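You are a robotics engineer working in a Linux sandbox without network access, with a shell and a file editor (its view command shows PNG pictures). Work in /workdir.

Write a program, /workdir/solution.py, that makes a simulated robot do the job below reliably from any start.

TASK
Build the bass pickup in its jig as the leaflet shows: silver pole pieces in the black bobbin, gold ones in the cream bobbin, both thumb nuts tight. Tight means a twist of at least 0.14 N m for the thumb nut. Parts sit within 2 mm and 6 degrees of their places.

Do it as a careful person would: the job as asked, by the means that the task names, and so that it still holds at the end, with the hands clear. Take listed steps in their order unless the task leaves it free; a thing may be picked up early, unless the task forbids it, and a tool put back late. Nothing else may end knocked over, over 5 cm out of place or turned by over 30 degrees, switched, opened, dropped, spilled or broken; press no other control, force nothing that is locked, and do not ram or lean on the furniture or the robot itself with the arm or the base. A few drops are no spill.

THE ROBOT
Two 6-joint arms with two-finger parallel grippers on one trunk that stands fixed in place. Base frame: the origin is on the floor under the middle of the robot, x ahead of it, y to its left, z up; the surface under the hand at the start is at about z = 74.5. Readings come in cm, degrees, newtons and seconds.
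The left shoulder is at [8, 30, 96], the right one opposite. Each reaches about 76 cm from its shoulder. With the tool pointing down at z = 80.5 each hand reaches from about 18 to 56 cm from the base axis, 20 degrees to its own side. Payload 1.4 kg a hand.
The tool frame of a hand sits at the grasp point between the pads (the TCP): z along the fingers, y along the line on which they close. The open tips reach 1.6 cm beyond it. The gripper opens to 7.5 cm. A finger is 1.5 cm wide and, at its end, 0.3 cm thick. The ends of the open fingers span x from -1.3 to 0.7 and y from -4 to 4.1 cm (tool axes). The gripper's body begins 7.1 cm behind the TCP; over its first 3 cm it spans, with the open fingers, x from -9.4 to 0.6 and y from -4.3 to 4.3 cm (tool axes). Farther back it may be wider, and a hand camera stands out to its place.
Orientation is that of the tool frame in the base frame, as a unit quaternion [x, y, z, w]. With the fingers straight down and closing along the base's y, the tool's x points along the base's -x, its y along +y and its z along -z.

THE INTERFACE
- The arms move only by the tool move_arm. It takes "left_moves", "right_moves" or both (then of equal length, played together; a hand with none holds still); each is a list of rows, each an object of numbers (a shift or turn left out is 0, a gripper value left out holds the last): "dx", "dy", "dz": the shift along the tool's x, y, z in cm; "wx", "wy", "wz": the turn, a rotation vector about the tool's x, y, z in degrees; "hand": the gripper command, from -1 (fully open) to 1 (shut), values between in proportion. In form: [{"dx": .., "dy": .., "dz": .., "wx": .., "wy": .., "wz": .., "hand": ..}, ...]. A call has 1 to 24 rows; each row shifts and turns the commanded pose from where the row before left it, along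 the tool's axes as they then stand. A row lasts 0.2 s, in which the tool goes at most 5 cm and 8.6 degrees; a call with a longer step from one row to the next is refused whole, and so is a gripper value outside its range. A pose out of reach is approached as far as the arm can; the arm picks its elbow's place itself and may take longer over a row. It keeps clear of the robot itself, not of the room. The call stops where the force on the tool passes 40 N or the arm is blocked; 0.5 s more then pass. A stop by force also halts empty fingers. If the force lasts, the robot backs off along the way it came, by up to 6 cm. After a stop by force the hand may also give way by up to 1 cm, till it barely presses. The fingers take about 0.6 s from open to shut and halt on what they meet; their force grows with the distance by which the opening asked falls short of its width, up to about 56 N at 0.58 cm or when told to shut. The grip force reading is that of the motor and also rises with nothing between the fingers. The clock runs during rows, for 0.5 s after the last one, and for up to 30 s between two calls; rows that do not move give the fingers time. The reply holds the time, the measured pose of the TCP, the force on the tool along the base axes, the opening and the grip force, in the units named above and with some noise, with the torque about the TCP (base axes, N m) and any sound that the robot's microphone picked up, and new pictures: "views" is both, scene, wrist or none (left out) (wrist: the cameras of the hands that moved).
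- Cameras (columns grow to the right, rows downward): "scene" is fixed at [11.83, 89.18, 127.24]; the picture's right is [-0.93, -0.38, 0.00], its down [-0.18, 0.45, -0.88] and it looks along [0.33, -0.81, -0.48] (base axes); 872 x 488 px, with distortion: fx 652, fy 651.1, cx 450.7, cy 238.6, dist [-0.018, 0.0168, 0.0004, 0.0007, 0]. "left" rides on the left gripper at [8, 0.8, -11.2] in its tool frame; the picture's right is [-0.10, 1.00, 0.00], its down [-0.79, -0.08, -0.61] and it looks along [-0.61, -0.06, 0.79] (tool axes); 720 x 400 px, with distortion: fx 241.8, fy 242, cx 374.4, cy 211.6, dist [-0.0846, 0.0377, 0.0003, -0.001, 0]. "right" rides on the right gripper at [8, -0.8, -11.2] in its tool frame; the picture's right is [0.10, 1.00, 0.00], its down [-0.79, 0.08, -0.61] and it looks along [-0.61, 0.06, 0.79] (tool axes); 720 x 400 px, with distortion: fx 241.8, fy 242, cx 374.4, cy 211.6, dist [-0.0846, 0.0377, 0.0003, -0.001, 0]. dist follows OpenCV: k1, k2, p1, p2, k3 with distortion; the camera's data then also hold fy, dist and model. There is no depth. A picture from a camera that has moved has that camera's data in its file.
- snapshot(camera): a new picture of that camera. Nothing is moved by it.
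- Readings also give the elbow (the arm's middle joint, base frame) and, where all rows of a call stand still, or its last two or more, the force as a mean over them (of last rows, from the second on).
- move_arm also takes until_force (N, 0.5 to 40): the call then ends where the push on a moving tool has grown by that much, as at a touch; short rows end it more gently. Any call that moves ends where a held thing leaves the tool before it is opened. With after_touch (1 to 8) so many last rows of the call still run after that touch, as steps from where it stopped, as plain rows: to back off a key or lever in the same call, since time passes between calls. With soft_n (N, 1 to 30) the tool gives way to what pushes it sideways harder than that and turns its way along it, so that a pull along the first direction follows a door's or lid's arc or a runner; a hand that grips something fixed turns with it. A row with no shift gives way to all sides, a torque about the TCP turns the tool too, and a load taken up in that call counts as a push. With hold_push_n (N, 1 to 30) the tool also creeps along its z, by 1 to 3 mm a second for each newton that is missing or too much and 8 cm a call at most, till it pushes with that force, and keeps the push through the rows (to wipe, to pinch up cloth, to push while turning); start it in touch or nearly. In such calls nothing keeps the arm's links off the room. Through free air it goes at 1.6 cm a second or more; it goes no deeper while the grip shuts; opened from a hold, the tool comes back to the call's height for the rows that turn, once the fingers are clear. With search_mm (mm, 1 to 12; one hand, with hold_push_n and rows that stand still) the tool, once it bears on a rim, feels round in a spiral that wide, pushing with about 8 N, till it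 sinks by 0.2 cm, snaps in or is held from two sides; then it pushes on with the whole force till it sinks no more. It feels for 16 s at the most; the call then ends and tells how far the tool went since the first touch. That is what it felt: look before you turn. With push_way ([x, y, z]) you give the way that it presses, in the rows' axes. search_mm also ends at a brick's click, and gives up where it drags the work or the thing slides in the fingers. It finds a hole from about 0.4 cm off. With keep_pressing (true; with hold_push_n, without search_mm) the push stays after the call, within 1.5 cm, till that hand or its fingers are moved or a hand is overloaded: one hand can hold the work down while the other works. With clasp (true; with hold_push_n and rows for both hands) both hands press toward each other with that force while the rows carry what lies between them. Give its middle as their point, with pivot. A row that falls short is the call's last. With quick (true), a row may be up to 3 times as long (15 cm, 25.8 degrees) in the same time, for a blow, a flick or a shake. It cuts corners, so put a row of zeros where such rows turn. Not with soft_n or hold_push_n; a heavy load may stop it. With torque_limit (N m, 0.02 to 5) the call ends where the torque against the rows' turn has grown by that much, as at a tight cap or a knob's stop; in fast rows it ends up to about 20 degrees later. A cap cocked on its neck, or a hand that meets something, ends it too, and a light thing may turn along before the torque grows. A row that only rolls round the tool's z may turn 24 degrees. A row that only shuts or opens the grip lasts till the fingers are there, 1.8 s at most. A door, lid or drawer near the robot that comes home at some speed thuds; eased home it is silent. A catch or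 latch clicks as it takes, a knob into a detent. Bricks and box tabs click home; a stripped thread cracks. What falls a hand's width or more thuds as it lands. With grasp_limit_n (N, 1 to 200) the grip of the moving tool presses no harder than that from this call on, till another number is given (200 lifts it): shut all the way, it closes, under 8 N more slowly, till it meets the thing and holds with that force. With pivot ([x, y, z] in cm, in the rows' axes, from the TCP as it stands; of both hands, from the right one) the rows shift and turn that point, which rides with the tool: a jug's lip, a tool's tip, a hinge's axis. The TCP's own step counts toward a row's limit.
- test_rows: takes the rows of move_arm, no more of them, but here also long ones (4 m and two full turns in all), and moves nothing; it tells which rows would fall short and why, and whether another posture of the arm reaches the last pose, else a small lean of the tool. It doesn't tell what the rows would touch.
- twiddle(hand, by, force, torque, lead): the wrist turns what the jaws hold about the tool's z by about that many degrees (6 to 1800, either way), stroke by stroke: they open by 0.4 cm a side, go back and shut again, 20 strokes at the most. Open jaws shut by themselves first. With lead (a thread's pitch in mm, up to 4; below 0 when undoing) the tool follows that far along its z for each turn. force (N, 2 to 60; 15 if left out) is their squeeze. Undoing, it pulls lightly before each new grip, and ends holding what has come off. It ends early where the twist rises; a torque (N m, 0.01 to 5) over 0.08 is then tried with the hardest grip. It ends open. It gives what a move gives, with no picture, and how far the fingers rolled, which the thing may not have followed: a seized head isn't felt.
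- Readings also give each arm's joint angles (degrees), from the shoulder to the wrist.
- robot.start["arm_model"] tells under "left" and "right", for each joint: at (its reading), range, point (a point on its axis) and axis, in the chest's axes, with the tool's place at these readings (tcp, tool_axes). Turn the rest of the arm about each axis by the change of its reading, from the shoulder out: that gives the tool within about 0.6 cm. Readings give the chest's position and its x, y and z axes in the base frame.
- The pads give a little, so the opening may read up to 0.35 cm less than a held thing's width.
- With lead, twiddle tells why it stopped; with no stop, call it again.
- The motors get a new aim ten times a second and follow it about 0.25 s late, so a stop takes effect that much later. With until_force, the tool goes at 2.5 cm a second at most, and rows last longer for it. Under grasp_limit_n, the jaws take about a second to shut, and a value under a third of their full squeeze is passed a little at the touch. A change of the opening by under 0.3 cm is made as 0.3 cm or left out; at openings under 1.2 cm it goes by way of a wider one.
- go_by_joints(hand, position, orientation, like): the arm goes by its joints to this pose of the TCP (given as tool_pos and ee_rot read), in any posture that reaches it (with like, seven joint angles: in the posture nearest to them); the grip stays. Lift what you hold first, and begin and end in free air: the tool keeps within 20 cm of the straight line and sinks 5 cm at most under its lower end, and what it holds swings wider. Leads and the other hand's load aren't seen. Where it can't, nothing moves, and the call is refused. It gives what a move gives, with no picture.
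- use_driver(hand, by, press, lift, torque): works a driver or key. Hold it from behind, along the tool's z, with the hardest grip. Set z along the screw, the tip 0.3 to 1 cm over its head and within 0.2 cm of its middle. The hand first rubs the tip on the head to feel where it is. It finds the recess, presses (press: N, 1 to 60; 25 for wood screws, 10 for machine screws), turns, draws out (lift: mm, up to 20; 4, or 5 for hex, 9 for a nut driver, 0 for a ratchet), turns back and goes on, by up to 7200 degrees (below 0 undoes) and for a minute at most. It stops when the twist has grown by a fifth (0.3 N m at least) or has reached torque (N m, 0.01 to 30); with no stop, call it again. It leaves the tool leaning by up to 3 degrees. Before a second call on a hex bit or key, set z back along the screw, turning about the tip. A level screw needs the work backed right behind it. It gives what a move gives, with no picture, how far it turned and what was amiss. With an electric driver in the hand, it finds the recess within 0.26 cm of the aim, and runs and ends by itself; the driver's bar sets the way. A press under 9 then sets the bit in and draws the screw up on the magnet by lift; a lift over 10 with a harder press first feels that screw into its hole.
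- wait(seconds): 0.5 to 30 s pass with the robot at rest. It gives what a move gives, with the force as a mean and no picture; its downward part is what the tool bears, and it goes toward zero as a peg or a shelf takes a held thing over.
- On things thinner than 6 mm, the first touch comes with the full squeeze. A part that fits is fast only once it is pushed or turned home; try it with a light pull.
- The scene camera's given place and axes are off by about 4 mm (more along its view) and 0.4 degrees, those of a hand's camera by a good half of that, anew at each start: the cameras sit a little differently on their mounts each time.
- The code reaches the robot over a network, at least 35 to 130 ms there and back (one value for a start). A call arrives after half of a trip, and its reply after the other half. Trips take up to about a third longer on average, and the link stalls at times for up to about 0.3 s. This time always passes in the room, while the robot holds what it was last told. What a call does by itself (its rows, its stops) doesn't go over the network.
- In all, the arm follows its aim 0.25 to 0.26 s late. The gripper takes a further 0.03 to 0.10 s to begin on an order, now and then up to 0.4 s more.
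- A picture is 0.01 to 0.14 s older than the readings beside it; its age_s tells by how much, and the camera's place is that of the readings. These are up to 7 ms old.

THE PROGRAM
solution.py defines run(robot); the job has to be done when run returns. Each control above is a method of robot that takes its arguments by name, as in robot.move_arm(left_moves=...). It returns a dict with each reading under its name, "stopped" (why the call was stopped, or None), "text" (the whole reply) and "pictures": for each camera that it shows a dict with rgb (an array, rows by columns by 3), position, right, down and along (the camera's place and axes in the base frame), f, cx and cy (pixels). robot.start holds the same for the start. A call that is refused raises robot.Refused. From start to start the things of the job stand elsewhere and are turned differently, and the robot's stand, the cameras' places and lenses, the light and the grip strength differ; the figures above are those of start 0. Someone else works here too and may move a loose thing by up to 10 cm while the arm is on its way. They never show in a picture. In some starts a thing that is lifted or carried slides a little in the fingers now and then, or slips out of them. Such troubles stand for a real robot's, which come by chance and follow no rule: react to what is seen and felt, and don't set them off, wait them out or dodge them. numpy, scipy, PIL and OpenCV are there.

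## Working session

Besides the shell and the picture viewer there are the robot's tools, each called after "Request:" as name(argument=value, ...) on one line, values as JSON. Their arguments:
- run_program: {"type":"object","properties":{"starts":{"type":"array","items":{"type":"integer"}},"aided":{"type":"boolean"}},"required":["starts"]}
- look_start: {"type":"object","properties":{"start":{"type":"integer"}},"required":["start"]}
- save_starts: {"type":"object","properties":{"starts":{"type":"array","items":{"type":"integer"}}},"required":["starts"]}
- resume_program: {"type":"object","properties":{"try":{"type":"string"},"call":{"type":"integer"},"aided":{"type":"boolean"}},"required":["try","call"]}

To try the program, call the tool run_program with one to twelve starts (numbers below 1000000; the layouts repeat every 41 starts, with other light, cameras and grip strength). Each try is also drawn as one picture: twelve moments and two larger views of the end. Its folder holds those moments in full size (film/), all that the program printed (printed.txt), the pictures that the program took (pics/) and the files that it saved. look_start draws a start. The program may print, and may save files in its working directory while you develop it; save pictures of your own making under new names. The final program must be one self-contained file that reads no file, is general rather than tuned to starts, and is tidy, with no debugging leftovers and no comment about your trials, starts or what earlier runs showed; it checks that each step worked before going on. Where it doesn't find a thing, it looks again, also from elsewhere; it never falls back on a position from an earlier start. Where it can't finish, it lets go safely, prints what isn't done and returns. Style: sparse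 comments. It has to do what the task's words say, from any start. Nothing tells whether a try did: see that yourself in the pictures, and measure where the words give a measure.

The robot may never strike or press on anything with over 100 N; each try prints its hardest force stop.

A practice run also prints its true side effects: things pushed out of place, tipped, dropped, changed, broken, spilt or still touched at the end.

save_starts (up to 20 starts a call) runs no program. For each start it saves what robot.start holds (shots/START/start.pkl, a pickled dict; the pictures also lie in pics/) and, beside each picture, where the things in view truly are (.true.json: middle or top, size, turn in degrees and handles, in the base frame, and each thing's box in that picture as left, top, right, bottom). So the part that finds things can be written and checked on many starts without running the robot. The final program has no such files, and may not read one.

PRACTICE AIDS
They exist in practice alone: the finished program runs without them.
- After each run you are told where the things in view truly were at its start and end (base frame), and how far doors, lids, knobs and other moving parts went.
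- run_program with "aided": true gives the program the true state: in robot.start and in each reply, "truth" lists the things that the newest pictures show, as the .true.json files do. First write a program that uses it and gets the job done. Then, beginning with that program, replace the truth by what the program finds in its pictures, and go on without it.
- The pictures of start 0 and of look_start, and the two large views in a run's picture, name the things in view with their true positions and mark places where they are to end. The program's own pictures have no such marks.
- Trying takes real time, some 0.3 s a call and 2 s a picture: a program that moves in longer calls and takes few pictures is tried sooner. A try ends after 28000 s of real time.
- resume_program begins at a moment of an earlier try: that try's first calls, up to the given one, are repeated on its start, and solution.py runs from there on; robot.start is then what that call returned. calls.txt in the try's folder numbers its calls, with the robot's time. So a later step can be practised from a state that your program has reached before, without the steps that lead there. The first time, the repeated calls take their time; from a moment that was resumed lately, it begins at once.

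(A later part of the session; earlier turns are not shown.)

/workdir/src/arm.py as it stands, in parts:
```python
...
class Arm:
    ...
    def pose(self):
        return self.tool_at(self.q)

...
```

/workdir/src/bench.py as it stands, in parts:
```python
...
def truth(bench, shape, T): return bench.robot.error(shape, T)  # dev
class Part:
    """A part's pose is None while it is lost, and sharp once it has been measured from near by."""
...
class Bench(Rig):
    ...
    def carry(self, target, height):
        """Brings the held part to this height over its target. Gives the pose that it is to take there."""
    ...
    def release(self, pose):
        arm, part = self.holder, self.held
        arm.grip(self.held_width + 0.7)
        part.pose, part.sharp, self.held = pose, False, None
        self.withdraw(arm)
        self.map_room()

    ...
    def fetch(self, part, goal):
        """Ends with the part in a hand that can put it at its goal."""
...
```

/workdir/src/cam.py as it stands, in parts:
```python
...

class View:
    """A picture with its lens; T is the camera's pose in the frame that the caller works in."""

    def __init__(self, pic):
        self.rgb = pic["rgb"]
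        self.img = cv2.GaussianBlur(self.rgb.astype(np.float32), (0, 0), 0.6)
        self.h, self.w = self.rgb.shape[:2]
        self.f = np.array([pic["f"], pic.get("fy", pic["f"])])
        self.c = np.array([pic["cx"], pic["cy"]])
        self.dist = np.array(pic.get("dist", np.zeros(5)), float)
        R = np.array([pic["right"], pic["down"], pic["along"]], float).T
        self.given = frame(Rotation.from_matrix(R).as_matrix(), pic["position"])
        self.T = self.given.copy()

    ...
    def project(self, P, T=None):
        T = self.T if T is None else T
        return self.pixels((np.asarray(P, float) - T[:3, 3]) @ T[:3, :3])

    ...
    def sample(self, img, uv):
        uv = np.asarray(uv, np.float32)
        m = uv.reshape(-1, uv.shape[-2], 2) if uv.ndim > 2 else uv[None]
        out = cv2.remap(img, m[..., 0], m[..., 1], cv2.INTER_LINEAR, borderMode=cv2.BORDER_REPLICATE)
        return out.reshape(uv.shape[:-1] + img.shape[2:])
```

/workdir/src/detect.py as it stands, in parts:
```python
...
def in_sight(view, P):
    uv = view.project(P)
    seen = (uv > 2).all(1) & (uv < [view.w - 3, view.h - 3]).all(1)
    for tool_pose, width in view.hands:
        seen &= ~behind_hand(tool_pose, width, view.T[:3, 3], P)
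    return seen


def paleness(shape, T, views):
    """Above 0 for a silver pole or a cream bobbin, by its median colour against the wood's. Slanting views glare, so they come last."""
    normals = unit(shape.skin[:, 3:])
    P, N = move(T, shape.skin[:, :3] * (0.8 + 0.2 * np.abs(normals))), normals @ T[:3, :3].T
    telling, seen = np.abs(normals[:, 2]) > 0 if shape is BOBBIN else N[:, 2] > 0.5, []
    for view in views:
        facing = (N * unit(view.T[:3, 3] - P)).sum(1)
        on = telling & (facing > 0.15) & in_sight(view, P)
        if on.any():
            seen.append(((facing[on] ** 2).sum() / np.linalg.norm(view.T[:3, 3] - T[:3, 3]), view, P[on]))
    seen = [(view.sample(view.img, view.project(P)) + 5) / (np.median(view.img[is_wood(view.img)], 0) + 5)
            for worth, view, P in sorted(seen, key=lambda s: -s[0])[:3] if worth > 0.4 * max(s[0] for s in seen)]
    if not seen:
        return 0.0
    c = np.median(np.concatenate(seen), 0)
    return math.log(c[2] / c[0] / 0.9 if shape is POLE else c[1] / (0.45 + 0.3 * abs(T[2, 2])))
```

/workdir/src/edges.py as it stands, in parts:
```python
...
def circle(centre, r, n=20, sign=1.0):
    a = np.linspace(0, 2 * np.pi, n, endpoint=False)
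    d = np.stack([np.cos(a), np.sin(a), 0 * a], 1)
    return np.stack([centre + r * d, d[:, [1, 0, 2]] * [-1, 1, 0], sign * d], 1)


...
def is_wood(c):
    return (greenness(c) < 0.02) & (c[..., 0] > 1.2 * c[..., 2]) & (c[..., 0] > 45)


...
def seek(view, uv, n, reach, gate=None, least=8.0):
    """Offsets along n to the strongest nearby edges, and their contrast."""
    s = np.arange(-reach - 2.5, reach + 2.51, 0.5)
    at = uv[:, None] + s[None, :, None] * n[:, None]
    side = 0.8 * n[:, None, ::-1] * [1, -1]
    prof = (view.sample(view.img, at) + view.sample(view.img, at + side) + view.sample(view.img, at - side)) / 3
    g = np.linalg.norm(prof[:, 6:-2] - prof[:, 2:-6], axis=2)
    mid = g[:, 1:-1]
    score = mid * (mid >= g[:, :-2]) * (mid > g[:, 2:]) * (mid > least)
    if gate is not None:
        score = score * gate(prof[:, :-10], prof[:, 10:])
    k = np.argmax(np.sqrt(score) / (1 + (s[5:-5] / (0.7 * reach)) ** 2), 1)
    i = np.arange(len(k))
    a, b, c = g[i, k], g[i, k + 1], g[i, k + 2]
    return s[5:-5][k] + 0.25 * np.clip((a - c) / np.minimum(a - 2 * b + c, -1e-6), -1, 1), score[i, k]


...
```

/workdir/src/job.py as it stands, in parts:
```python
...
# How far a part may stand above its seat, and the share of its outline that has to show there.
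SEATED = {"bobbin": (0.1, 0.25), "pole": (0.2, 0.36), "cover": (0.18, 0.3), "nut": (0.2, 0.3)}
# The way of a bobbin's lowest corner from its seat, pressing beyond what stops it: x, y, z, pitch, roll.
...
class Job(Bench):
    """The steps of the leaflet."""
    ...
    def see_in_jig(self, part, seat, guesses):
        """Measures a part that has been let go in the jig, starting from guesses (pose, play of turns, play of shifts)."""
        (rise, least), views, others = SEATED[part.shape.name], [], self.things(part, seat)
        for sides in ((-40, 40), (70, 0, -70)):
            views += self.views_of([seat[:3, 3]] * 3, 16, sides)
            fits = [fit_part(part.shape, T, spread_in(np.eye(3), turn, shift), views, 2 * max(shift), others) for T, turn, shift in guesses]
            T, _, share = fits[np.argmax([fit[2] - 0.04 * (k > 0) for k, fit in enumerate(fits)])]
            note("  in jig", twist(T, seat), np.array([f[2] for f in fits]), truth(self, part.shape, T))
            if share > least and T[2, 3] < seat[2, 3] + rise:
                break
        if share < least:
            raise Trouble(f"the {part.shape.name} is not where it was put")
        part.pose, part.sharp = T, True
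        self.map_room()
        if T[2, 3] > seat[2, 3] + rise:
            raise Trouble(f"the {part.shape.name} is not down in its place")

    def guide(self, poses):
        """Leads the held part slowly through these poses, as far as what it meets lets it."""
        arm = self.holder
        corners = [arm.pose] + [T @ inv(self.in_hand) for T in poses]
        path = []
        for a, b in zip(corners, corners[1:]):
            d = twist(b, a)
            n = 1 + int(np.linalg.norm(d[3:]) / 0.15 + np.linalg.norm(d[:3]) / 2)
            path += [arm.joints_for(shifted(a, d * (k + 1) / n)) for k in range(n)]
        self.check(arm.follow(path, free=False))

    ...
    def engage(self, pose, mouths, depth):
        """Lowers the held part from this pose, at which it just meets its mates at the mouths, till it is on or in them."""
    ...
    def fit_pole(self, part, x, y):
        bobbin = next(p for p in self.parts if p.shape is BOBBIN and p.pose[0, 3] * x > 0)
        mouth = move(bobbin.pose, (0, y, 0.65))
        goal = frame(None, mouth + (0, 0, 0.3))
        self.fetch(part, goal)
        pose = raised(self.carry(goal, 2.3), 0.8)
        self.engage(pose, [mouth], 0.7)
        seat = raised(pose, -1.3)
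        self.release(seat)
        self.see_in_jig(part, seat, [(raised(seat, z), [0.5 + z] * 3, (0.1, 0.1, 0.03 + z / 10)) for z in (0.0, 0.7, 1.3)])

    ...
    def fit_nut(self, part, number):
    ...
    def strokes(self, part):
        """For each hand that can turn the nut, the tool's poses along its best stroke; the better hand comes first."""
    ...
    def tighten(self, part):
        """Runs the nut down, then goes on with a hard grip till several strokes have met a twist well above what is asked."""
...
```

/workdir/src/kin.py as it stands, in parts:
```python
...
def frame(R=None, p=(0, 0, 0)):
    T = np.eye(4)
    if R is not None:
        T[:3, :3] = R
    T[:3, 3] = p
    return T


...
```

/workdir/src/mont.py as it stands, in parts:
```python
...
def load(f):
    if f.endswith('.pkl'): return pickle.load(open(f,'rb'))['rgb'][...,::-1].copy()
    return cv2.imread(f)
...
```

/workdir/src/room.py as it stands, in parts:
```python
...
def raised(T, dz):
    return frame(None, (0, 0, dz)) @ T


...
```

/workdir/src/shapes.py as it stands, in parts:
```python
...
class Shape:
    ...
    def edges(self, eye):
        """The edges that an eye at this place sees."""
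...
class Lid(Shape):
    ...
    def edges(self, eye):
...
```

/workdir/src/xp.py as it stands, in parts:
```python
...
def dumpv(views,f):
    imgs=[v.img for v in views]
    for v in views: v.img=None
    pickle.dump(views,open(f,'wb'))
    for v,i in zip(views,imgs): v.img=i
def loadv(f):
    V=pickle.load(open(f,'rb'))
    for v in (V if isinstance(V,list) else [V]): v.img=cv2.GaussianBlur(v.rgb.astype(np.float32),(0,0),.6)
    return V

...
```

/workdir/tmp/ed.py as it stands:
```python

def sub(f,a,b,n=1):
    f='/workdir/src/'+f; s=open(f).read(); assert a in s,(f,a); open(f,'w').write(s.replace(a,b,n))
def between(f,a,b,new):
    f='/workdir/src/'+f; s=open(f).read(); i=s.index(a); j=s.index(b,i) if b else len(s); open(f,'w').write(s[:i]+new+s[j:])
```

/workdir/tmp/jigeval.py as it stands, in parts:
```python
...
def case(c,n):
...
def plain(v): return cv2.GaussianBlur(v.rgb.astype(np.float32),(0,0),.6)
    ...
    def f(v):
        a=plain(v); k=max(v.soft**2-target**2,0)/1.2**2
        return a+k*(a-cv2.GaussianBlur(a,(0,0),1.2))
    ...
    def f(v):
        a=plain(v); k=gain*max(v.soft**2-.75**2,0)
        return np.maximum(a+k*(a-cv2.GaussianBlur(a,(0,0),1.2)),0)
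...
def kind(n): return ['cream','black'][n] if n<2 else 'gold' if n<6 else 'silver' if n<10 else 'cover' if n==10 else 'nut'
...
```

```bash
cd /workdir; cat tmp/reg.py; grep -n "seek(\|fit_part(\|fit_edges(" src/*.py | cut -c1-170; sed -n 95,232p src/detect.py
```

```text
from fp import *
import bench,time
bench.note=lambda *a:None; bench.truth=lambda *a:0
for d in sorted(sum((glob.glob(f'/workdir/runs/{r}*/s00.state') for r in sys.argv[1:]),[])):
    run=d.split('/')[-2]; j=restore(None,d); calls=pickle.load(open(d,'rb'))[1]; V=views(run,3,calls)
    for p in j.parts: p.pose=None
    t=time.time(); DEBUG.clear(); j.take_stock(V); tr=truth_of(V)
    err=[min([np.linalg.norm(c-p.pose[:3,3]) for s,c,_ in tr if s is p.shape]+[9]) if p.pose is not None else 99 for p in j.parts]
    print(run,'worst %.2f'%max(err),np.argmax(err),'cover',[('%.2f'%q,round(T[2,2])) for s,q,T,_,_ in DEBUG if s is COVER][:3],'%.0fs'%(time.time()-t),flush=True)
src/arm.py:144:            off, contrast = seek(view, uv, n, reach, finger_border)
src/bench.py:103:        T, _, share = max((fit_part(part.shape, part.pose, spread, views, r, others) for r in (0.1, reach)), key=lambda fit: fit[2])
src/bench.py:364:        fits = [fit_part(shape, T, spread, [view], 0.3, others)]
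src/bench.py:365:        fits += [fit_part(shape, T, spread, [view], 0.1, others), fit_part(shape, T, 6 * spread, [view], 0.65, others)]
src/board.py:23:            off, contrast = seek(view, uv[ok], n[ok], reach, gate)
src/detect.py:173:        T, _, share = max((fit_part(shape, T, spread, views, 0.3, known) for T in guesses), key=lambda fit: fit[2])
src/detect.py:189:        fits = [fit_part(shape, T, spread, views, 0.42, known) for T in guesses]
src/edges.py:96:def seek(view, uv, n, reach, gate=None, least=8.0):
src/job.py:32:            found, _, share = fit_part(STUD_POST, T, spread_in(np.eye(3), [0.1] * 3, (0.1, 0.1, 0.01)), views, 0.18, self.things(near=T))
src/job.py:38:                part.pose = fit_part(BOBBIN, T, spread_in(np.eye(3), (0.1, 0.1, 0.3), (0.04, 0.04, 0.01)), views, 0.1, self.things(part, T))[0]
src/job.py:52:            fits = [fit_part(part.shape, T, spread_in(np.eye(3), turn, shift), views, 2 * max(shift), others) for T, turn, shift in guesses]
src/job.py:104:        fits = [fit_part(shape, start, spread_in(np.eye(3), [0.7] * 3, (0.15, 0.15, 0.03)), [view], 0.28, others) for start in starts]
src/job.py:163:            inside = fit_part(shape, frame(T[:3, :3], (*pose[:2, 3], T[2, 3])), spread, [view], 0.4, self.things(near=T))[0]
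src/shapes.py:185:def fit_edges(shape, T, spread, views, reach, others):
src/shapes.py:198:                off, contrast = seek(view, uv, n, pixels, least=5.0)
src/shapes.py:221:def fit_part(shape, T, spread, views, reach, others=()):
src/shapes.py:223:    best = fit_edges(shape, T, spread, views, reach, others)
src/shapes.py:224:    fits = [fit_edges(shape, best[0] @ frame(None, (0, y, 0)), spread, views, 0.18, others) for y in (1.9, -1.9) if shape is BOBBIN]
        self.views, self.maps, self.chance = views, [], np.random.default_rng(0)
        for view in views:
            loose, known = foreground(view, board)
            near = np.minimum((25 * ray_image(view)[..., 2] / view.T[2, 3]) ** 2, 1)
            near[[0, -1]], near[:, [0, -1]] = 0, 0
            self.maps.append(np.float32(np.dstack([loose * known * near, known * near])))

    def explain(self, shape, T):
        for view, loose in zip(self.views, self.maps):
            loose[grown(silhouette(shape, T, view), 2)] = 0

    def at(self, k, P):
        view, eye = self.views[k], self.views[k].T[:3, 3]
        seen = view.sample(self.maps[k], view.pixels(np.float32(P - eye) @ np.float32(view.T[:3, :3])))
        loose = seen[..., 0] > 0.1 * seen[..., 1]
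        seen[loose] *= ~hits_box(eye, P[loose], *JIG, 0.99)[:, None]
        return seen

    def peaks(self, height, radius, count, on_jig=False):
        """Places where a thing of this size may lie."""
        cell = max(0.2, radius / 4)
        x, y = np.meshgrid(np.arange(-36, 21, cell), np.arange(-48, 48, cell))
        P = np.dstack([x, y, support(x, y) + height])
        sums = sum(self.at(k, P) for k in range(len(self.views)))
        layer = sums[..., 0] / (sums[..., 1] + 0.3) * ((P[..., 2] > height + 1) == on_jig)
        size = radius / cell
        blob = np.dot(np.dstack([cv2.GaussianBlur(layer, (0, 0), k * size, borderType=cv2.BORDER_CONSTANT) for k in (0.6, 2)]), np.float32([1, -0.8]))
        top = (blob == cv2.dilate(blob, np.ones((int(3 * size) | 1,) * 2))) & (blob > 0.04) & open_ground(x, y)
        return P[top][np.argsort(-blob[top])[:count], :2]

    def best_views(self, centre, count):
        around = centre + lattice([-1, 0, 1], [-1, 0, 1], [0])
        worth = np.array([(self.at(k, around)[:, 1].mean() + 0.02) * unit(view.T[:3, 3] - centre)[2] * in_sight(view, around).mean()
                          for k, view in enumerate(self.views)])
        return [k for k in np.argsort(-worth)[:count] if worth[k] > 0]

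    def cover(self, shape, T, chosen, grow=0.0):
        """For poses T, the loose and the judged area inside the silhouettes."""
        scale = 1 + 2 * grow / shape.size
        P, N, sums = placed(T, shape.skin[:, :3] * scale), (shape.skin[:, 3:] * scale.prod() / scale) @ np.swapaxes(T[:, :3, :3], 1, 2), 0
        for k in chosen:
            eye = self.views[k].T[:3, 3]
            facing = (N * unit(eye - P)).sum(-1)
            if P[..., 2].min() < 0:
                facing *= ~hits_box(eye, P, *BOARD, 0.995)
            sums = sums + self.at(k, P) * np.maximum(facing, 0)[..., None]
        if shape is POLE and not grow and T[0, 2, 2] > 0.9:
            # The side of a silver pole mirrors what it stands on, so it counts only if it shows.
            side = shape.skin[:, 5] == 0
            sums[:, side] *= ((sums[:, side] @ [1, -0.6]).sum(1) > 0)[:, None, None]
        return sums.sum(1)

    def guesses(self, shape, poses, rest, tilt, seed, chosen, known):
        """The best poses near seed: one by silhouettes, and one from there by edges."""
        spread, rng = np.array([0.3 * shape.radius, 0.3 * shape.radius, 0.7, 25, tilt, tilt]), self.chance
        x = np.r_[seed, PLATE + 1, 0, 0, 0] + rng.normal(size=(400, 6)) * spread * [1, 1, 1, 2.4 if shape is BOBBIN else 15, 1, 1]
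        for _ in range(9):
            T = poses(shape, rest, x)
            score = self.cover(shape, T, chosen) @ [1, -0.45]
            best = np.argsort(-score)[:8]
            spread = spread * 0.7
            x = np.r_[x[best], x[np.repeat(best, 10)] + rng.normal(size=(80, 6)) * spread]
        if score[best[0]] < 0.1 or shape is POLE:
            return [T[best[0]]] * int(score[best[0]] > 0.1)
        spread, x = np.array([0.1 * shape.radius, 0.1 * shape.radius, 0.4, 6, 0.7 * tilt, 0.7 * tilt]), x[:1]
        for count in (800, 300, 150, 80):
            x = np.r_[x, x[rng.integers(len(x), size=count)] + rng.normal(size=(count, 6)) * spread]
            score = edge_scores(shape, poses(shape, rest, x), [self.views[k] for k in chosen[:6]], known)
            x, spread = x[np.argsort(-score)[:6]], spread / 2
        return [T[best[0]], poses(shape, rest, x)[0]]

    def search(self, shape, rest, tilt, seed, known):
        """How well a part that rests near seed fits, and its pose."""
        chosen = self.best_views(np.r_[seed, 0.5], 7)
        views, guesses = [self.views[k] for k in chosen[:6]], chosen and self.guesses(shape, resting, rest, tilt, seed, chosen, known)
        if not guesses:
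            return 0.0, None
        spread = np.diag([0.5 + tilt / 8, 0.5 + tilt / 8, 6, 0.25, 0.25, 0.05]) ** 2
        T, _, share = max((fit_part(shape, T, spread, views, 0.3, known) for T in guesses), key=lambda fit: fit[2])
        inside, snug, wide = (self.cover(shape, T[None], chosen, grow)[0] for grow in (0.0, 0.1, 0.6))
        full, around = inside[0] / (inside[1] + 0.1), (wide - snug)[0] / (abs(wide - snug)[1] + 1)
        far = min(np.linalg.norm(T[:3, 3] - view.T[:3, 3]) for view in views)
        shown = max(in_sight(view, move(T, shape.skin[:, :3])).mean() for view in views)
        unpropped = shape in (COVER, BOBBIN) and 0.1 < abs(T[2, 2]) < 0.998 and np.ptp(support(*move(T, shape.points).T[:2])) == 0
        return share + 0.3 * (full - np.clip(around, 0, 1)) - 0.01 * max(far - 35, 0) - 0.7 * max(0.6 - shown, 0) - 0.08 * unpropped, T

    def search_jig(self, shape, known):
        """The same for a part that has fallen onto the jig, where it may lie anyhow and hardly stands out."""
        chosen, flat = self.best_views(np.array([0, 0, PLATE]), 6), shape in (COVER, BOBBIN)
        guesses = [frame(None, (x, y, PLATE + 1)) for x, y in lattice(np.arange(-2.4, 3, 0.8), (-3.3, 0, 3.3)) if shape is BOBBIN]
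        for rest, height, radius, _ in RESTS[shape.name][:3] if chosen else ():
            for seed in lattice((-3, 3), (-5, 0, 5)) if flat else self.peaks(height + 0.5, radius, 3, on_jig=True):
                guesses += self.guesses(shape, sprawling, rest, 20 if flat else 8, seed, chosen, known)
        spread, views = np.diag([3, 3, 6, 0.25, 0.25, 0.25]) ** 2, [self.views[k] for k in chosen]
        fits = [fit_part(shape, T, spread, views, 0.42, known) for T in guesses]
        return [(share + 0.17, T) for T, _, share in fits if share > 0.3 and T[2, 3] > 1]

    def find(self, shape, count, known, misses, handled):
        """The likeliest places of so many parts of this shape; a place that has proved empty counts less."""
        candidates = [self.search(shape, rest, tilt, seed, known) for rest, height, radius, tilt in RESTS[shape.name]
                      for seed in self.peaks(height, radius, 2 * count + 3)]
        candidates = [(quality - 0.15 * (T[2, 3] > PLATE), T) for quality, T in candidates if quality > 0.3 and open_ground(*T[:2, 3])]
        if handled and not any(quality > 0.6 for quality, _ in candidates):
            candidates += self.search_jig(shape, known)
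        candidates = [(quality - 0.1 * sum(np.linalg.norm(T[:3, 3] - p) < 0.6 for p in misses), T) for quality, T in candidates]
        found = []
        for quality, T in sorted(candidates, key=lambda c: -c[0]):
            # The cover and the pocket are hollow, so a clear fit may reach into other things.
            clear = shape in (COVER, BOBBIN) and quality > 0.54
            clash = any(overlap(shape, T, other, at) for other, at in known + [(shape, at) for at in found] if other is shape or not clear)
            DEBUG.append((shape, quality, T, clash, len(found) < count))  # dev
            if quality > 0.45 and len(found) < count and not clash:
                found.append(T)
                self.explain(shape, T)
        return found


DEBUG = []  # dev
UPRIGHT, LEANING, LYING, NUT_LYING, UPTURNED = (rot([0, angle, 0]) for angle in (0, 32, 90, 79.5, 180))
# How each part may rest: its turn, the height and size of its trace, and how far it may tilt.
RESTS = {"cover": [(UPRIGHT, 1.2, 3.0, 6), (UPTURNED, 1.2, 3.0, 6), (LYING, 2.5, 2.5, 0)],
         "bobbin": [(UPRIGHT, 0.9, 2.2, 18), (LEANING, 1.0, 2.2, 6), (LEANING.T, 1.0, 2.2, 6), (LYING, 1.2, 2.0, 5)],
         "nut": [(NUT_LYING, 1.1, 0.9, 12), (LYING, 1.1, 0.9, 0), (UPRIGHT, 2.3, 0.9, 0), (UPTURNED, 0.9, 0.9, 0)],
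         "pole": [(UPRIGHT, 2.15, 0.45, 0), (LYING, 0.5, 0.55, 10)]}


def overlap(shape, T, other, at):
    P = move(inv(at) @ T, 0.8 * shape.skin[:, :3])
    return np.min([s.distance(P) for s in other.solids]) < -0.1


def in_sight(view, P):
    uv = view.project(P)
    seen = (uv > 2).all(1) & (uv < [view.w - 3, view.h - 3]).all(1)
    for tool_pose, width in view.hands:
        seen &= ~behind_hand(tool_pose, width, view.T[:3, 3], P)
    return seen
```

```bash
cd /workdir/tmp; cat fp.py | head -20; export OMP_NUM_THREADS=1 OPENBLAS_NUM_THREADS=1; SOFT="076_start314 061_start47 062_start85 089_start1036 063_start104 080_start330 063_start91 076_start310 080_start343 071_start252 076_start308 071_start236 071_start239 071_start230 062_start87 062_start109"; echo $SOFT > soft.txt; (python reg.py $(echo $SOFT | cut -d' ' -f1-8) > regA1.txt &  python reg.py $(echo $SOFT | cut -d' ' -f9-) > regA2.txt; wait); cat regA1.txt regA2.txt; grep -n "def on_stud" -B14 -A22 ../src/job.py
```

```text
import sys,glob; sys.path.insert(0,'/workdir/src')
from xp import *
import detect
def views(run,a,b): return [loadv(f)[0] for f in sorted(glob.glob(f'/workdir/runs/{run}/v*.view')) if a<=int(f[-9:-5])<=b]
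if __name__=='__main__':
  for run,a,b in (('074_start302',44,48),('074_start302',49,53),('074_start300',69,73),('074_start300',101,105),('074_start300',122,126),('074_start303',89,93),('074_start323',66,70),('074_start323',87,91)):
    j=restore(None,f'/workdir/runs/{run}/s00.state'); V=views(run,a,b); e=Evidence(V,j.board); DEBUG.clear(); e.find(COVER,1,[RAILS_AT])
    print(run,len(V),*['\n   %.2f %s up %.2f'%(q,T[:3,3],T[2,2]) for _,q,T,_,_ in DEBUG[:5]])
061_start47 worst 0.13 1 cover [('0.79', 1), ('0.79', 1), ('0.57', -1)] 55s
062_start85 worst 0.09 6 cover [('0.84', 1), ('0.82', 1), ('0.56', -1)] 57s
063_start104 worst 0.13 12 cover [('0.84', 1), ('0.83', 1), ('0.55', -1)] 57s
063_start91 worst 1.23 12 cover [('0.80', 1), ('0.59', -1), ('0.29', 0)] 58s
076_start310 worst 0.77 2 cover [('0.80', 1), ('0.58', -1), ('0.42', 0)] 60s
076_start314 worst 0.11 1 cover [('0.72', 1), ('0.56', -1), ('0.21', 0)] 63s
080_start330 worst 0.11 1 cover [('0.84', 1), ('0.59', -1), ('0.29', 0)] 56s
089_start1036 worst 0.12 1 cover [('0.77', 1), ('0.77', 1), ('0.55', -1)] 58s
062_start109 worst 0.11 1 cover [('0.79', 1), ('0.61', -1), ('0.33', 0)] 59s
062_start87 worst 0.10 1 cover [('0.74', 1), ('0.54', -1), ('0.33', -1)] 55s
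071_start230 worst 0.16 3 cover [('0.79', 1), ('0.76', 1), ('0.58', -1)] 55s
071_start236 worst 0.14 1 cover [('0.80', 1), ('0.50', -1), ('0.17', 0)] 56s
071_start239 worst 0.11 3 cover [('0.82', 1), ('0.59', -1)] 49s
071_start252 worst 0.11 9 cover [('0.79', 1), ('0.77', 1), ('0.60', -1)] 56s
076_start308 worst 0.12 12 cover [('0.85', 1), ('0.82', 1), ('0.55', -1)] 62s
080_start343 worst 0.20 4 cover [('0.85', 1), ('0.57', -1), ('0.23', 0)] 56s
182-        self.engage(pose, [mouth], 0.7)
183-        seat = raised(pose, -1.3)
184-        self.release(seat)
185-        self.see_in_jig(part, seat, [(raised(seat, z), [0.5 + z] * 3, (0.1, 0.1, 0.03 + z / 10)) for z in (0.0, 0.7, 1.3)])
186-
187-    def fit_cover(self, part):
188-        seat = raised(self.plate, 1.0)
189-        goal = raised(seat, 0.8)
190-        self.fetch(part, goal)
191-        pose = raised(self.carry(goal, 2.3), 0.5)
192-        self.engage(pose, [T[:3, 3] + (0, 0, 0.65) for T in self.studs], 0.55)
193-        self.release(seat)
194-        self.see_in_jig(part, seat, [(seat, [0.3] * 3, (0.06, 0.06, 0.03)), (raised(seat, 0.7), [4] * 3, (0.2, 0.2, 0.4))])
195-
196:    def on_stud(self, part, goal):
197-        if np.linalg.norm(part.pose[:2, 3] - goal[:2, 3]) > 0.6:
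198-            return False
199-        try:
200-            self.see_in_jig(part, raised(goal, 0.1), [(raised(goal, -z), [1.0] * 3, (0.06, 0.06, 0.15)) for z in (0.0, 0.3)])
201-        except Trouble:
202-            return False
203-        return True
204-
205-    def fit_nut(self, part, number):
206-        stud = self.studs[number]
207-        goal = raised(stud, 1.55)
208-        if not self.on_stud(part, goal):
209-            self.turned = 0.0
210-            self.fetch(part, goal)
211-            self.engage(raised(self.carry(goal, 2.0), 0.6), [stud[:3, 3] + (0, 0, 0.65)], 0.6)
212-            self.release(goal)
213-            if not self.on_stud(part, goal):
214-                raise Trouble("the nut has come off its stud")
215-        self.tighten(part)
216-
217-    def strokes(self, part):
218-        """For each hand that can turn the nut, the tool's poses along its best stroke; the better hand comes first."""
```

```bash
cd /workdir/tmp; python - <<'E'
from ed import *
sub('cam.py','''class View:''','''def blur_of(rgb):
    """The variance of a picture's blur in pixels, from how much further smoothing flattens its edges."""
    smooth = [cv2.GaussianBlur(rgb.mean(2, np.float32), (0, 0), sigma) for sigma in (0.8, 1.6)]
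    on = cv2.Canny(np.uint8(smooth[1]), 30, 30, L2gradient=True) > 0
    fine, coarse = (cv2.Scharr(g, -1, 1, 0)[on] ** 2 + cv2.Scharr(g, -1, 0, 1)[on] ** 2 + 1 for g in smooth)
    ratio = max(float(np.median(np.r_[fine / coarse, 4])), 1.88)
    return (1.6 ** 2 - 0.8 ** 2 * ratio) / (ratio - 1)


class View:''')
sub('cam.py','''        self.h, self.w = self.rgb''','''        self.crisp = self.img + 1.5 * max(blur_of(self.rgb) - 0.56, 0) * (self.img - cv2.GaussianBlur(self.img, (0, 0), 1.2))
        self.h, self.w = self.rgb''')
sub('edges.py','''    """Offsets along n to the strongest nearby edges, and their contrast."""
    s = np.arange(-reach - 2.5, reach + 2.51, 0.5)''','''    """Offsets along n to the strongest nearby edges, and their contrast. A gate judges colours, so it gets the unsharpened picture."""
    s, img = np.arange(-reach - 2.5, reach + 2.51, 0.5), view.img if gate else view.crisp''')
sub('edges.py','(view.sample(view.img, at) + view.sample(view.img, at + side) + view.sample(view.img, at - side)) / 3','(view.sample(img, at) + view.sample(img, at + side) + view.sample(img, at - side)) / 3')
sub('detect.py','''def paleness(shape, T, views):
    """Above 0 for a silver pole or a cream bobbin, by its median colour against the wood's. Slanting''','''def tint(view, P):
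    """The colours at these points against that of the wood."""
    return (view.sample(view.img, view.project(P)) + 5) / (np.median(view.img[is_wood(view.img)], 0) + 5)


def hole_filled(mouth, views):
    """Whether a bobbin's hole shows gold or silver rather than the dark winding."""
    P = circle(mouth, 0.15, 6)[:, 0]
    colours = [np.log(tint(view, P).mean(0)) for view in views if in_sight(view, P).all()]
    return sum(max(g + 0.45 - 0.35 * (b - r), b - r - 0.05) for r, g, b in colours) > 0


def paleness(shape, T, views):
    """Above 0 for a silver pole or a cream bobbin, by its median tint. Slanting''')
sub('detect.py','''    seen = [(view.sample(view.img, view.project(P)) + 5) / (np.median(view.img[is_wood(view.img)], 0) + 5)
            for worth''','''    seen = [tint(view, P) for worth''')
sub('job.py','''fit[2] - 0.04 * (k > 0) for k, fit in enumerate(fits)])]
''','''fit[2] - 0.08 * (k > 0) for k, fit in enumerate(fits)])]
            if part.shape is POLE and not hole_filled(seat[:3, 3] + (0, 0, 0.2), views):
                share = 0.0
''')
sub('job.py','np.array([f[2] for f in fits]), truth(self, part.shape, T))\n            if share > least and','np.array([f[2] for f in fits]), truth(self, part.shape, T), share)\n            if share > least + 0.12 and')
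sub('job.py','"pole": (0.2, 0.36), "cover": (0.18, 0.3), "nut": (0.2, 0.3)','"pole": (0.2, 0.22), "cover": (0.18, 0.3), "nut": (0.2, 0.22)')
between('job.py','    def on_stud(','    def strokes(','''    def fit_nut(self, part, number):
        stud = self.studs[number]
        goal = raised(stud, 1.55)
        on_stud = raised(goal, 0.1), [(raised(goal, -z), [1.0] * 3, (0.06, 0.06, 0.15)) for z in (0.0, 0.3)]
        if not self.sits(part, *on_stud):
            self.turned = 0.0
            self.fetch(part, goal)
            self.engage(raised(self.carry(goal, 2.0), 0.6), [stud[:3, 3] + (0, 0, 0.65)], 0.6)
            self.release(goal)
            self.see_in_jig(part, *on_stud)
        self.tighten(part)

''')
sub('job.py','''    def guide(self, poses):''','''    def sits(self, part, seat, guesses):
        """Whether an earlier attempt has left the part in its place after all."""
        if np.linalg.norm(part.pose[:2, 3] - seat[:2, 3]) > 0.6:
            return False
        try:
            self.see_in_jig(part, seat, guesses)
        except Trouble:
            return False
        return True

    def guide(self, poses):''')
between('job.py','        goal = frame(None, mouth + (0, 0, 0.3))','    def fit_cover','''        seat = frame(None, mouth - (0, 0, 0.2))
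        goal, guesses = raised(seat, 0.5), [(raised(seat, z), [0.5 + z] * 3, (0.1, 0.1, 0.03 + z / 10)) for z in (0.0, 0.7, 1.3)]
        if not self.sits(part, seat, guesses):
            self.fetch(part, goal)
            self.engage(raised(self.carry(goal, 2.3), 0.8), [mouth], 0.7)
            self.release(seat)
            self.see_in_jig(part, seat, guesses)

''')
sub('xp.py','''    imgs=[v.img for v in views]
    for v in views: v.img=None''','''    imgs=[(v.img,v.crisp) for v in views]
    for v in views: v.img=v.crisp=None''')
sub('xp.py','for v,i in zip(views,imgs): v.img=i','for v,i in zip(views,imgs): v.img,v.crisp=i')
sub('xp.py','v.img=cv2.GaussianBlur(v.rgb.astype(np.float32),(0,0),.6)','v.img=cv2.GaussianBlur(v.rgb.astype(np.float32),(0,0),.6); v.crisp=crisp(v)')
sub('xp.py','def loadv(f):','def crisp(v): return v.img + 1.5 * max(blur_of(v.rgb) - 0.56, 0) * (v.img - cv2.GaussianBlur(v.img, (0, 0), 1.2))\ndef loadv(f):')
E
cat > jigcheck.py <<'E'
from jigeval import *
import job
job.note=lambda *a:None; job.truth=lambda *a:0
class Fake:
    def __init__(s,V,others): s.V,s.others,s.k=V,others,0
    def things(s,*a): return s.others
    def views_of(s,*a): s.k+=1; return s.V[:2] if s.k==1 else s.V[2:]
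    def map_room(s): pass
def work(f):
    out=[]
    for c in pickle.load(open(f,'rb')):
        for v in c['V']: v.img=plain(v); v.crisp=crisp(v)
        for absent in (0,1):
            k=case(c,c['n']+absent)
            if k and not (absent and c['n']==11):
                F=Fake(c['V'],k[3])
                try: Job.see_in_jig(F,Part(k[0]),k[1],k[2]); r='ok%d'%F.k
                except Trouble as t: r=str(t)[-9:]
                out.append((c['run'][9:],c['n']+absent,absent,r))
    return out
with mp.Pool(2) as p: R=sum(p.map(work,sorted(glob.glob('/workdir/tmp/js/*.pk')),1),[])
by=collections.defaultdict(list)
for r in R: by[kind(r[1]),r[2],r[3]].append('%s/%d'%r[:2])
for k in sorted(by): print(k,len(by[k]),*by[k][:6]*(len(by[k])<15))
E
export OMP_NUM_THREADS=1 OPENBLAS_NUM_THREADS=1; time python jigcheck.py
```

```text
('black', 0, 'ok1') 57
('black', 0, 'ok2') 8 85/1 85/1 104/1 91/1 95/1 336/1
('black', 1, 'its place') 35
('black', 1, 'ok2') 5 122/1 235/1 236/1 260/1 309/1
('black', 1, 't was put') 23
('cover', 0, 'ok1') 56
('cover', 0, 'ok2') 1 87/10
('cover', 1, 'ok2') 13 92/10 104/10 112/10 119/10 130/10 93/10
('cover', 1, 't was put') 45
('cream', 0, 'ok1') 63
('gold', 0, 'ok1') 244
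('gold', 0, 'ok2') 4 110/2 110/2 130/4 130/4
('gold', 1, 'its place') 1 238/4
('gold', 1, 'ok2') 1 394/4
('gold', 1, 't was put') 250
('nut', 0, 'ok1') 165
('nut', 0, 'ok2') 1 230/11
('nut', 1, 't was put') 57
('silver', 0, 'ok1') 238
('silver', 1, 't was put') 241
real	2m38.337s
user	5m4.142s
sys	0m1.891s
```

```bash
cd /workdir/tmp; export OMP_NUM_THREADS=1 OPENBLAS_NUM_THREADS=1; SOFT=$(cat soft.txt); (python reg.py $(echo $SOFT | cut -d' ' -f1-8) > regB1.txt &  python reg.py $(echo $SOFT | cut -d' ' -f9-) > regB2.txt; wait); cat regB1.txt regB2.txt
```

```text
061_start47 worst 0.13 1 cover [('0.81', 1), ('0.80', 1), ('0.57', -1)] 52s
062_start85 worst 0.09 1 cover [('0.86', 1), ('0.84', 1), ('0.58', -1)] 55s
063_start104 worst 0.13 12 cover [('0.87', 1), ('0.86', 1), ('0.57', -1)] 56s
063_start91 worst 1.23 12 cover [('0.83', 1), ('0.61', -1), ('0.31', 0)] 56s
076_start310 worst 0.78 2 cover [('0.82', 1), ('0.60', -1), ('0.44', 0)] 56s
076_start314 worst 0.11 1 cover [('0.75', 1), ('0.58', -1), ('0.23', 0)] 64s
080_start330 worst 0.11 1 cover [('0.86', 1), ('0.60', -1), ('0.31', 0)] 56s
089_start1036 worst 0.12 1 cover [('0.82', 1), ('0.81', 1), ('0.58', -1)] 60s
062_start109 worst 0.11 1 cover [('0.81', 1), ('0.63', -1), ('0.35', 0)] 58s
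062_start87 worst 0.10 1 cover [('0.78', 1), ('0.57', -1), ('0.32', -1)] 56s
071_start230 worst 0.16 3 cover [('0.83', 1), ('0.79', 1), ('0.61', -1)] 55s
071_start236 worst 0.14 2 cover [('0.84', 1), ('0.52', -1), ('0.32', 0)] 54s
071_start239 worst 0.11 3 cover [('0.83', 1), ('0.60', -1)] 47s
071_start252 worst 0.11 2 cover [('0.81', 1), ('0.79', 1), ('0.61', -1)] 54s
076_start308 worst 0.11 12 cover [('0.87', 1), ('0.83', 1), ('0.56', -1)] 62s
080_start343 worst 0.20 4 cover [('0.87', 1), ('0.58', -1), ('0.23', 0)] 57s
```

```bash
cd /workdir/tmp; python - <<'E'
from ed import *
sub('job.py','"bobbin": (0.1, 0.25)','"bobbin": (0.1, 0.27)')
sub('job.py','"cover": (0.18, 0.3)','"cover": (0.18, 0.34)')
E
cd ..; ./go 'play(begin(robot))'
```

```text
(no output)
```

Request:
run_program(starts=[1036,110,314], aided=true)

```text
start 1036: the program ran to its end; ended at 1499 s after 985 calls; force stops 0; side effects: none; picture: runs/090_start1036/film.png
truly, at the start (base frame, cm): wound bobbin middle [38.3, 43.0, 76.0], turned 69.0 degrees; pole piece middle [45.5, 26.4, 76.5], turned 130.0 degrees; pole piece middle [36.7, -7.1, 76.5], turned 39.0 degrees; pole piece middle [42.2, 22.5, 76.5], turned 9.0 degrees; pole piece middle [40.0, 30.2, 76.5], turned -38.0 degrees; wound bobbin middle [58.5, 18.2, 76.0], turned 156.0 degrees; pole piece middle [40.4, -6.3, 76.5], turned 34.0 degrees; pole piece middle [30.7, 4.6, 75.6], turned -39.0 degrees; pole piece middle [41.0, -2.7, 76.5], turned -121.0 degrees; pole piece middle [33.0, 19.2, 75.6], turned 32.0 degrees; bass pickup cover middle [59.5, -0.8, 76.4], turned -14.0 degrees; thumb nut middle [47.4, 3.1, 76.5], turned 68.0 degrees; thumb nut middle [29.9, 14.2, 75.5], turned -27.0 degrees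; pickup baseplate middle [49.5, 15.0, 78.2], turned -90.0 degrees; pickup kit board middle [49.5, 15.0, 76.1], turned -90.0 degrees; piano eighth octave c key middle [62.6, -47.5, 72.7], slid to -0.0 (shut 0.0, open 1.0)
truly, at the end (base frame, cm): wound bobbin middle [48.3, 15.0, 78.3], turned 89.0 degrees; pole piece middle [48.3, 15.9, 78.8], turned -133.0 degrees; pole piece middle [48.3, 14.0, 78.8], turned 22.0 degrees; pole piece middle [48.3, 17.8, 78.8], turned 123.0 degrees; pole piece middle [48.2, 12.1, 78.8], turned -34.0 degrees; wound bobbin middle [50.7, 14.9, 78.3], turned 89.0 degrees; pole piece middle [50.7, 17.8, 78.8], turned 55.0 degrees; pole piece middle [50.6, 14.0, 78.8], turned 6.0 degrees; pole piece middle [50.7, 15.9, 78.8], turned 117.0 degrees; pole piece middle [50.6, 12.1, 78.8], turned -103.0 degrees; bass pickup cover middle [49.4, 15.0, 78.7], turned -91.0 degrees; thumb nut middle [49.6, 21.0, 79.5], turned 111.0 degrees; thumb nut middle [49.4, 8.8, 79.5], turned 46.0 degrees; yellow band t-shirt middle [51.2, 65.8, 78.0], its own corners (two of the hem, then the upper outer ends) [[55.4, 68.4, 74.6], [51.5, 64.7, 74.6], [39.9, 68.5, 74.6], [48.2, 69.4, 74.6]], the middle of its top edge [48.1, 67.9, 80.3], 16% lying open; pickup baseplate middle [49.5, 14.9, 78.2], turned -91.0 degrees
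truly, parts that move: piano eighth octave c key slides from 0 (shut) to 10 (open) mm: -0 at the start, -0 to -0 on the way, -0 at the end; piano seventh octave b key slides from 0 (shut) to 10 (open) mm: -0 at the start, -0 to -0 on the way, -0 at the end
fitted 13 failures 0 calls 985

start 110: the program ran to its end; ended at 1391 s after 987 calls; force stops 0; side effects: none; picture: runs/090_start110/film.png
truly, at the start (base frame, cm): wound bobbin middle [37.6, -7.2, 75.1], turned -81.0 degrees; pole piece middle [40.6, -20.1, 76.5], turned -37.0 degrees; pole piece middle [20.4, -41.4, 76.5], turned 2.0 degrees; pole piece middle [68.6, -6.0, 75.6], turned 18.0 degrees; pole piece middle [52.3, -13.0, 76.5], turned -113.0 degrees; wound bobbin middle [68.4, -30.5, 75.1], turned 47.0 degrees; pole piece middle [24.7, -38.6, 76.5], turned 104.0 degrees; pole piece middle [35.0, -30.3, 76.5], turned 139.0 degrees; pole piece middle [31.9, -29.8, 76.5], turned -2.0 degrees; pole piece middle [34.9, -14.8, 75.6], turned 103.0 degrees; bass pickup cover middle [41.7, -45.8, 76.4], turned 129.0 degrees; thumb nut middle [30.7, -45.7, 76.5], turned 66.0 degrees; thumb nut middle [38.3, -27.3, 76.5], turned 107.0 degrees; pickup baseplate middle [45.6, -31.5, 78.2], turned -135.0 degrees; pickup kit board middle [45.6, -31.5, 76.1], turned -135.0 degrees
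truly, at the end (base frame, cm): wound bobbin middle [44.8, -30.7, 78.3], turned -136.0 degrees; pole piece middle [42.8, -32.7, 78.8], turned -57.0 degrees; pole piece middle [44.1, -31.4, 78.8], turned 122.0 degrees; pole piece middle [46.9, -28.7, 78.8], turned -102.0 degrees; pole piece middle [45.5, -30.1, 78.8], turned -91.0 degrees; wound bobbin middle [46.4, -32.4, 78.3], turned 44.0 degrees; pole piece middle [45.8, -33.1, 78.8], turned 169.0 degrees; pole piece middle [44.4, -34.4, 78.8], turned 66.0 degrees; pole piece middle [47.1, -31.8, 78.8], turned -2.0 degrees; pole piece middle [48.5, -30.4, 78.8], turned 142.0 degrees; bass pickup cover middle [45.6, -31.5, 78.7], turned -135.0 degrees; thumb nut middle [49.9, -27.3, 79.5], turned 91.0 degrees; thumb nut middle [41.2, -35.8, 79.5], turned -12.0 degrees; pickup baseplate middle [45.6, -31.6, 78.2], turned -136.0 degrees; pickup kit board middle [45.6, -31.6, 76.1], turned -135.0 degrees
truly, parts that move: piano eighth octave c key slides from 0 (shut) to 10 (open) mm: -0 at the start, -0 to -0 on the way, -0 at the end; piano seventh octave a key slides from 0 (shut) to 10 (open) mm: -0 at the start, -0 to -0 on the way, -0 at the end; piano seventh octave b key slides from 0 (shut) to 10 (open) mm: -0 at the start, -0 to -0 on the way, -0 at the end
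fitted 13 failures 0 calls 987

start 314: the program ran to its end; ended at 1721 s after 1190 calls; force stops 0; side effects: none; picture: runs/090_start314/film.png
truly, at the start (base frame, cm): wound bobbin middle [45.9, 35.0, 75.6], turned -94.0 degrees; pole piece middle [36.2, 14.2, 75.6], turned -165.0 degrees; pole piece middle [45.7, -19.6, 76.5], turned 149.0 degrees; pole piece middle [46.7, 7.1, 76.5], turned -155.0 degrees; pole piece middle [41.3, 12.0, 76.5], turned 67.0 degrees; wound bobbin middle [65.7, -0.9, 76.0], turned -5.0 degrees; pole piece middle [44.9, -30.5, 76.5], turned 11.0 degrees; pole piece middle [47.3, -8.0, 76.5], turned 19.0 degrees; pole piece middle [38.3, -8.1, 75.6], turned -72.0 degrees; pole piece middle [39.8, 5.3, 75.0], turned -92.0 degrees; bass pickup cover middle [63.6, -18.0, 76.4], turned 58.0 degrees; thumb nut middle [46.4, -0.7, 76.5], turned 99.0 degrees; thumb nut middle [52.0, -9.7, 76.5], turned -3.0 degrees; pickup baseplate middle [54.5, 0.0, 78.2], turned -90.0 degrees; pickup kit board middle [54.5, 0.0, 76.1], turned -90.0 degrees
truly, at the end (base frame, cm): wound bobbin middle [53.3, 0.0, 78.3], turned -91.0 degrees; pole piece middle [53.3, 0.9, 78.8], turned -125.0 degrees; pole piece middle [53.3, 2.8, 78.8], turned 112.0 degrees; pole piece middle [53.2, -2.9, 78.8], turned -169.0 degrees; pole piece middle [53.2, -1.0, 78.8], turned 101.0 degrees; pole piece middle [55.6, 0.9, 78.8], turned 146.0 degrees; pole piece middle [55.6, -2.9, 78.8], turned 100.0 degrees; pole piece middle [55.6, -1.0, 78.8], turned -142.0 degrees; pole piece middle [55.7, 2.8, 78.8], turned 11.0 degrees; bass pickup cover middle [54.4, 0.0, 78.7], turned 89.0 degrees; thumb nut middle [54.4, -6.1, 79.5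], turned 178.0 degrees; thumb nut middle [54.5, 6.1, 79.5], turned 53.0 degrees; yellow band t-shirt middle [56.2, 50.8, 78.0], its own corners (two of the hem, then the upper outer ends) [[60.4, 53.5, 74.6], [56.4, 49.8, 74.6], [44.9, 53.5, 74.6], [53.2, 54.4, 74.6]], the middle of its top edge [53.0, 52.9, 80.3], 16% lying open
truly, parts that move: piano eighth octave c key slides from 0 (shut) to 10 (open) mm: -0 at the start, -0 to -0 on the way, -0 at the end; piano seventh octave b key slides from 0 (shut) to 10 (open) mm: -0 at the start, -0 to -0 on the way, -0 at the end; piano seventh octave a key slides from 0 (shut) to 10 (open) mm: -0 at the start, -0 to -0 on the way, -0 at the end
fitted 13 failures 3 calls 1190
```

```bash
cd /workdir; for d in runs/090_*; do echo $d; grep -h "in jig\|>>>\|Trying\|Trace" $d/log.txt | sed 's/in jig \[[^]]*\]//; s/TRUE.*#/#/; s/\(#[0-9]*\) 0\.[0-9][0-9][0-9]*/\1/' | tr -s '\n ' ' ' | fold -w 220; echo; done
```

```text
runs/090_start1036
>>> cream bobbin [0.67 0.71 0.47 0.39 0.4 0.39] #105 >>> black bobbin [0.22 0.36 0.29 0.27 0.22 0.24] #140 [0.26 0.38 0.37 0.36 0.27 0.22] #146 >>> gold pole 1 [0.42 0.25 0.24] #194 >>> gold pole 2 [0.31 0.19 0.25] #225 
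[0.32 0.22 0.2 ] #231 >>> gold pole 3 [0.36 0.26 0.19] #284 >>> gold pole 4 [0.29 0.19 0.24] #312 [0.4 0.16 0.2 ] #318 >>> silver pole 1 [0.49 0.26 0.25] #364 >>> silver pole 2 [0.42 0.3 0.34] #394 >>> silver pole 3 [0.4
1 0.31 0.3 ] #425 >>> silver pole 4 [0.41 0.31 0.32] #459 >>> cover [0.48 0.51] #494 >>> thumb nut 1 [0.44 0.44] #563 [0.46] #766 >>> thumb nut 2 [0.38 0.4 ] #842 [0.42] #984 
runs/090_start110
>>> cream bobbin [0.71 0.73 0.58 0.51 0.48 0.5 ] #85 >>> black bobbin [0.38 0.42 0.32 0.31 0.28 0.3 ] #120 [0.4 0.44 0.36 0.34 0.3 0.27] #126 >>> gold pole 1 [0.45 0.26 0.24] #173 >>> gold pole 2 [0.29 0.2 0.24] #211 [0.
25 0.22 0.23] #217 >>> gold pole 3 [0.58 0.24 0.19] #258 >>> gold pole 4 [0.46 0.25 0.24] #293 >>> silver pole 1 [0.49 0.55 0.37] #331 >>> silver pole 2 [0.45 0.49 0.33] #368 >>> silver pole 3 [0.41 0.31 0.25] #428 >>> s
ilver pole 4 [0.37 0.33 0.28] #483 >>> cover [0.48 0.49] #520 >>> thumb nut 1 [0.43 0.43] #583 [0.42] #767 >>> thumb nut 2 [0.44 0.44] #837 [0.4] #986 
runs/090_start314
>>> cream bobbin [0.59 0.61 0.34 0.53 0.35 0.38] #111 >>> black bobbin Trying again: the bobbin cannot be reached Trying again: the bobbin cannot be reached [0.42 0.53 0.35 0.38 0.31 0.24] #215 >>> gold pole 1 [0.5 0.25 
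0.22] #266 >>> gold pole 2 [0.54 0.25 0.19] #297 >>> gold pole 3 Trying again: the pole is of the other colour [0.59 0.25 0.24] #388 >>> gold pole 4 [0.53 0.23 0.21] #447 >>> silver pole 1 [0.62 0.25 0.25] #489 >>> silve
r pole 2 [0.57 0.23 0.28] #520 >>> silver pole 3 [0.55 0.25 0.21] #554 >>> silver pole 4 [0.53 0.26 0.26] #639 >>> cover [0.45 0.16] #699 [0.44 0.12] #705 >>> thumb nut 1 [0.5 0.5] #774 [0.43] #957 >>> thumb nut 2 [0.49 
0.49] #1024 [0.41] #1189 
```

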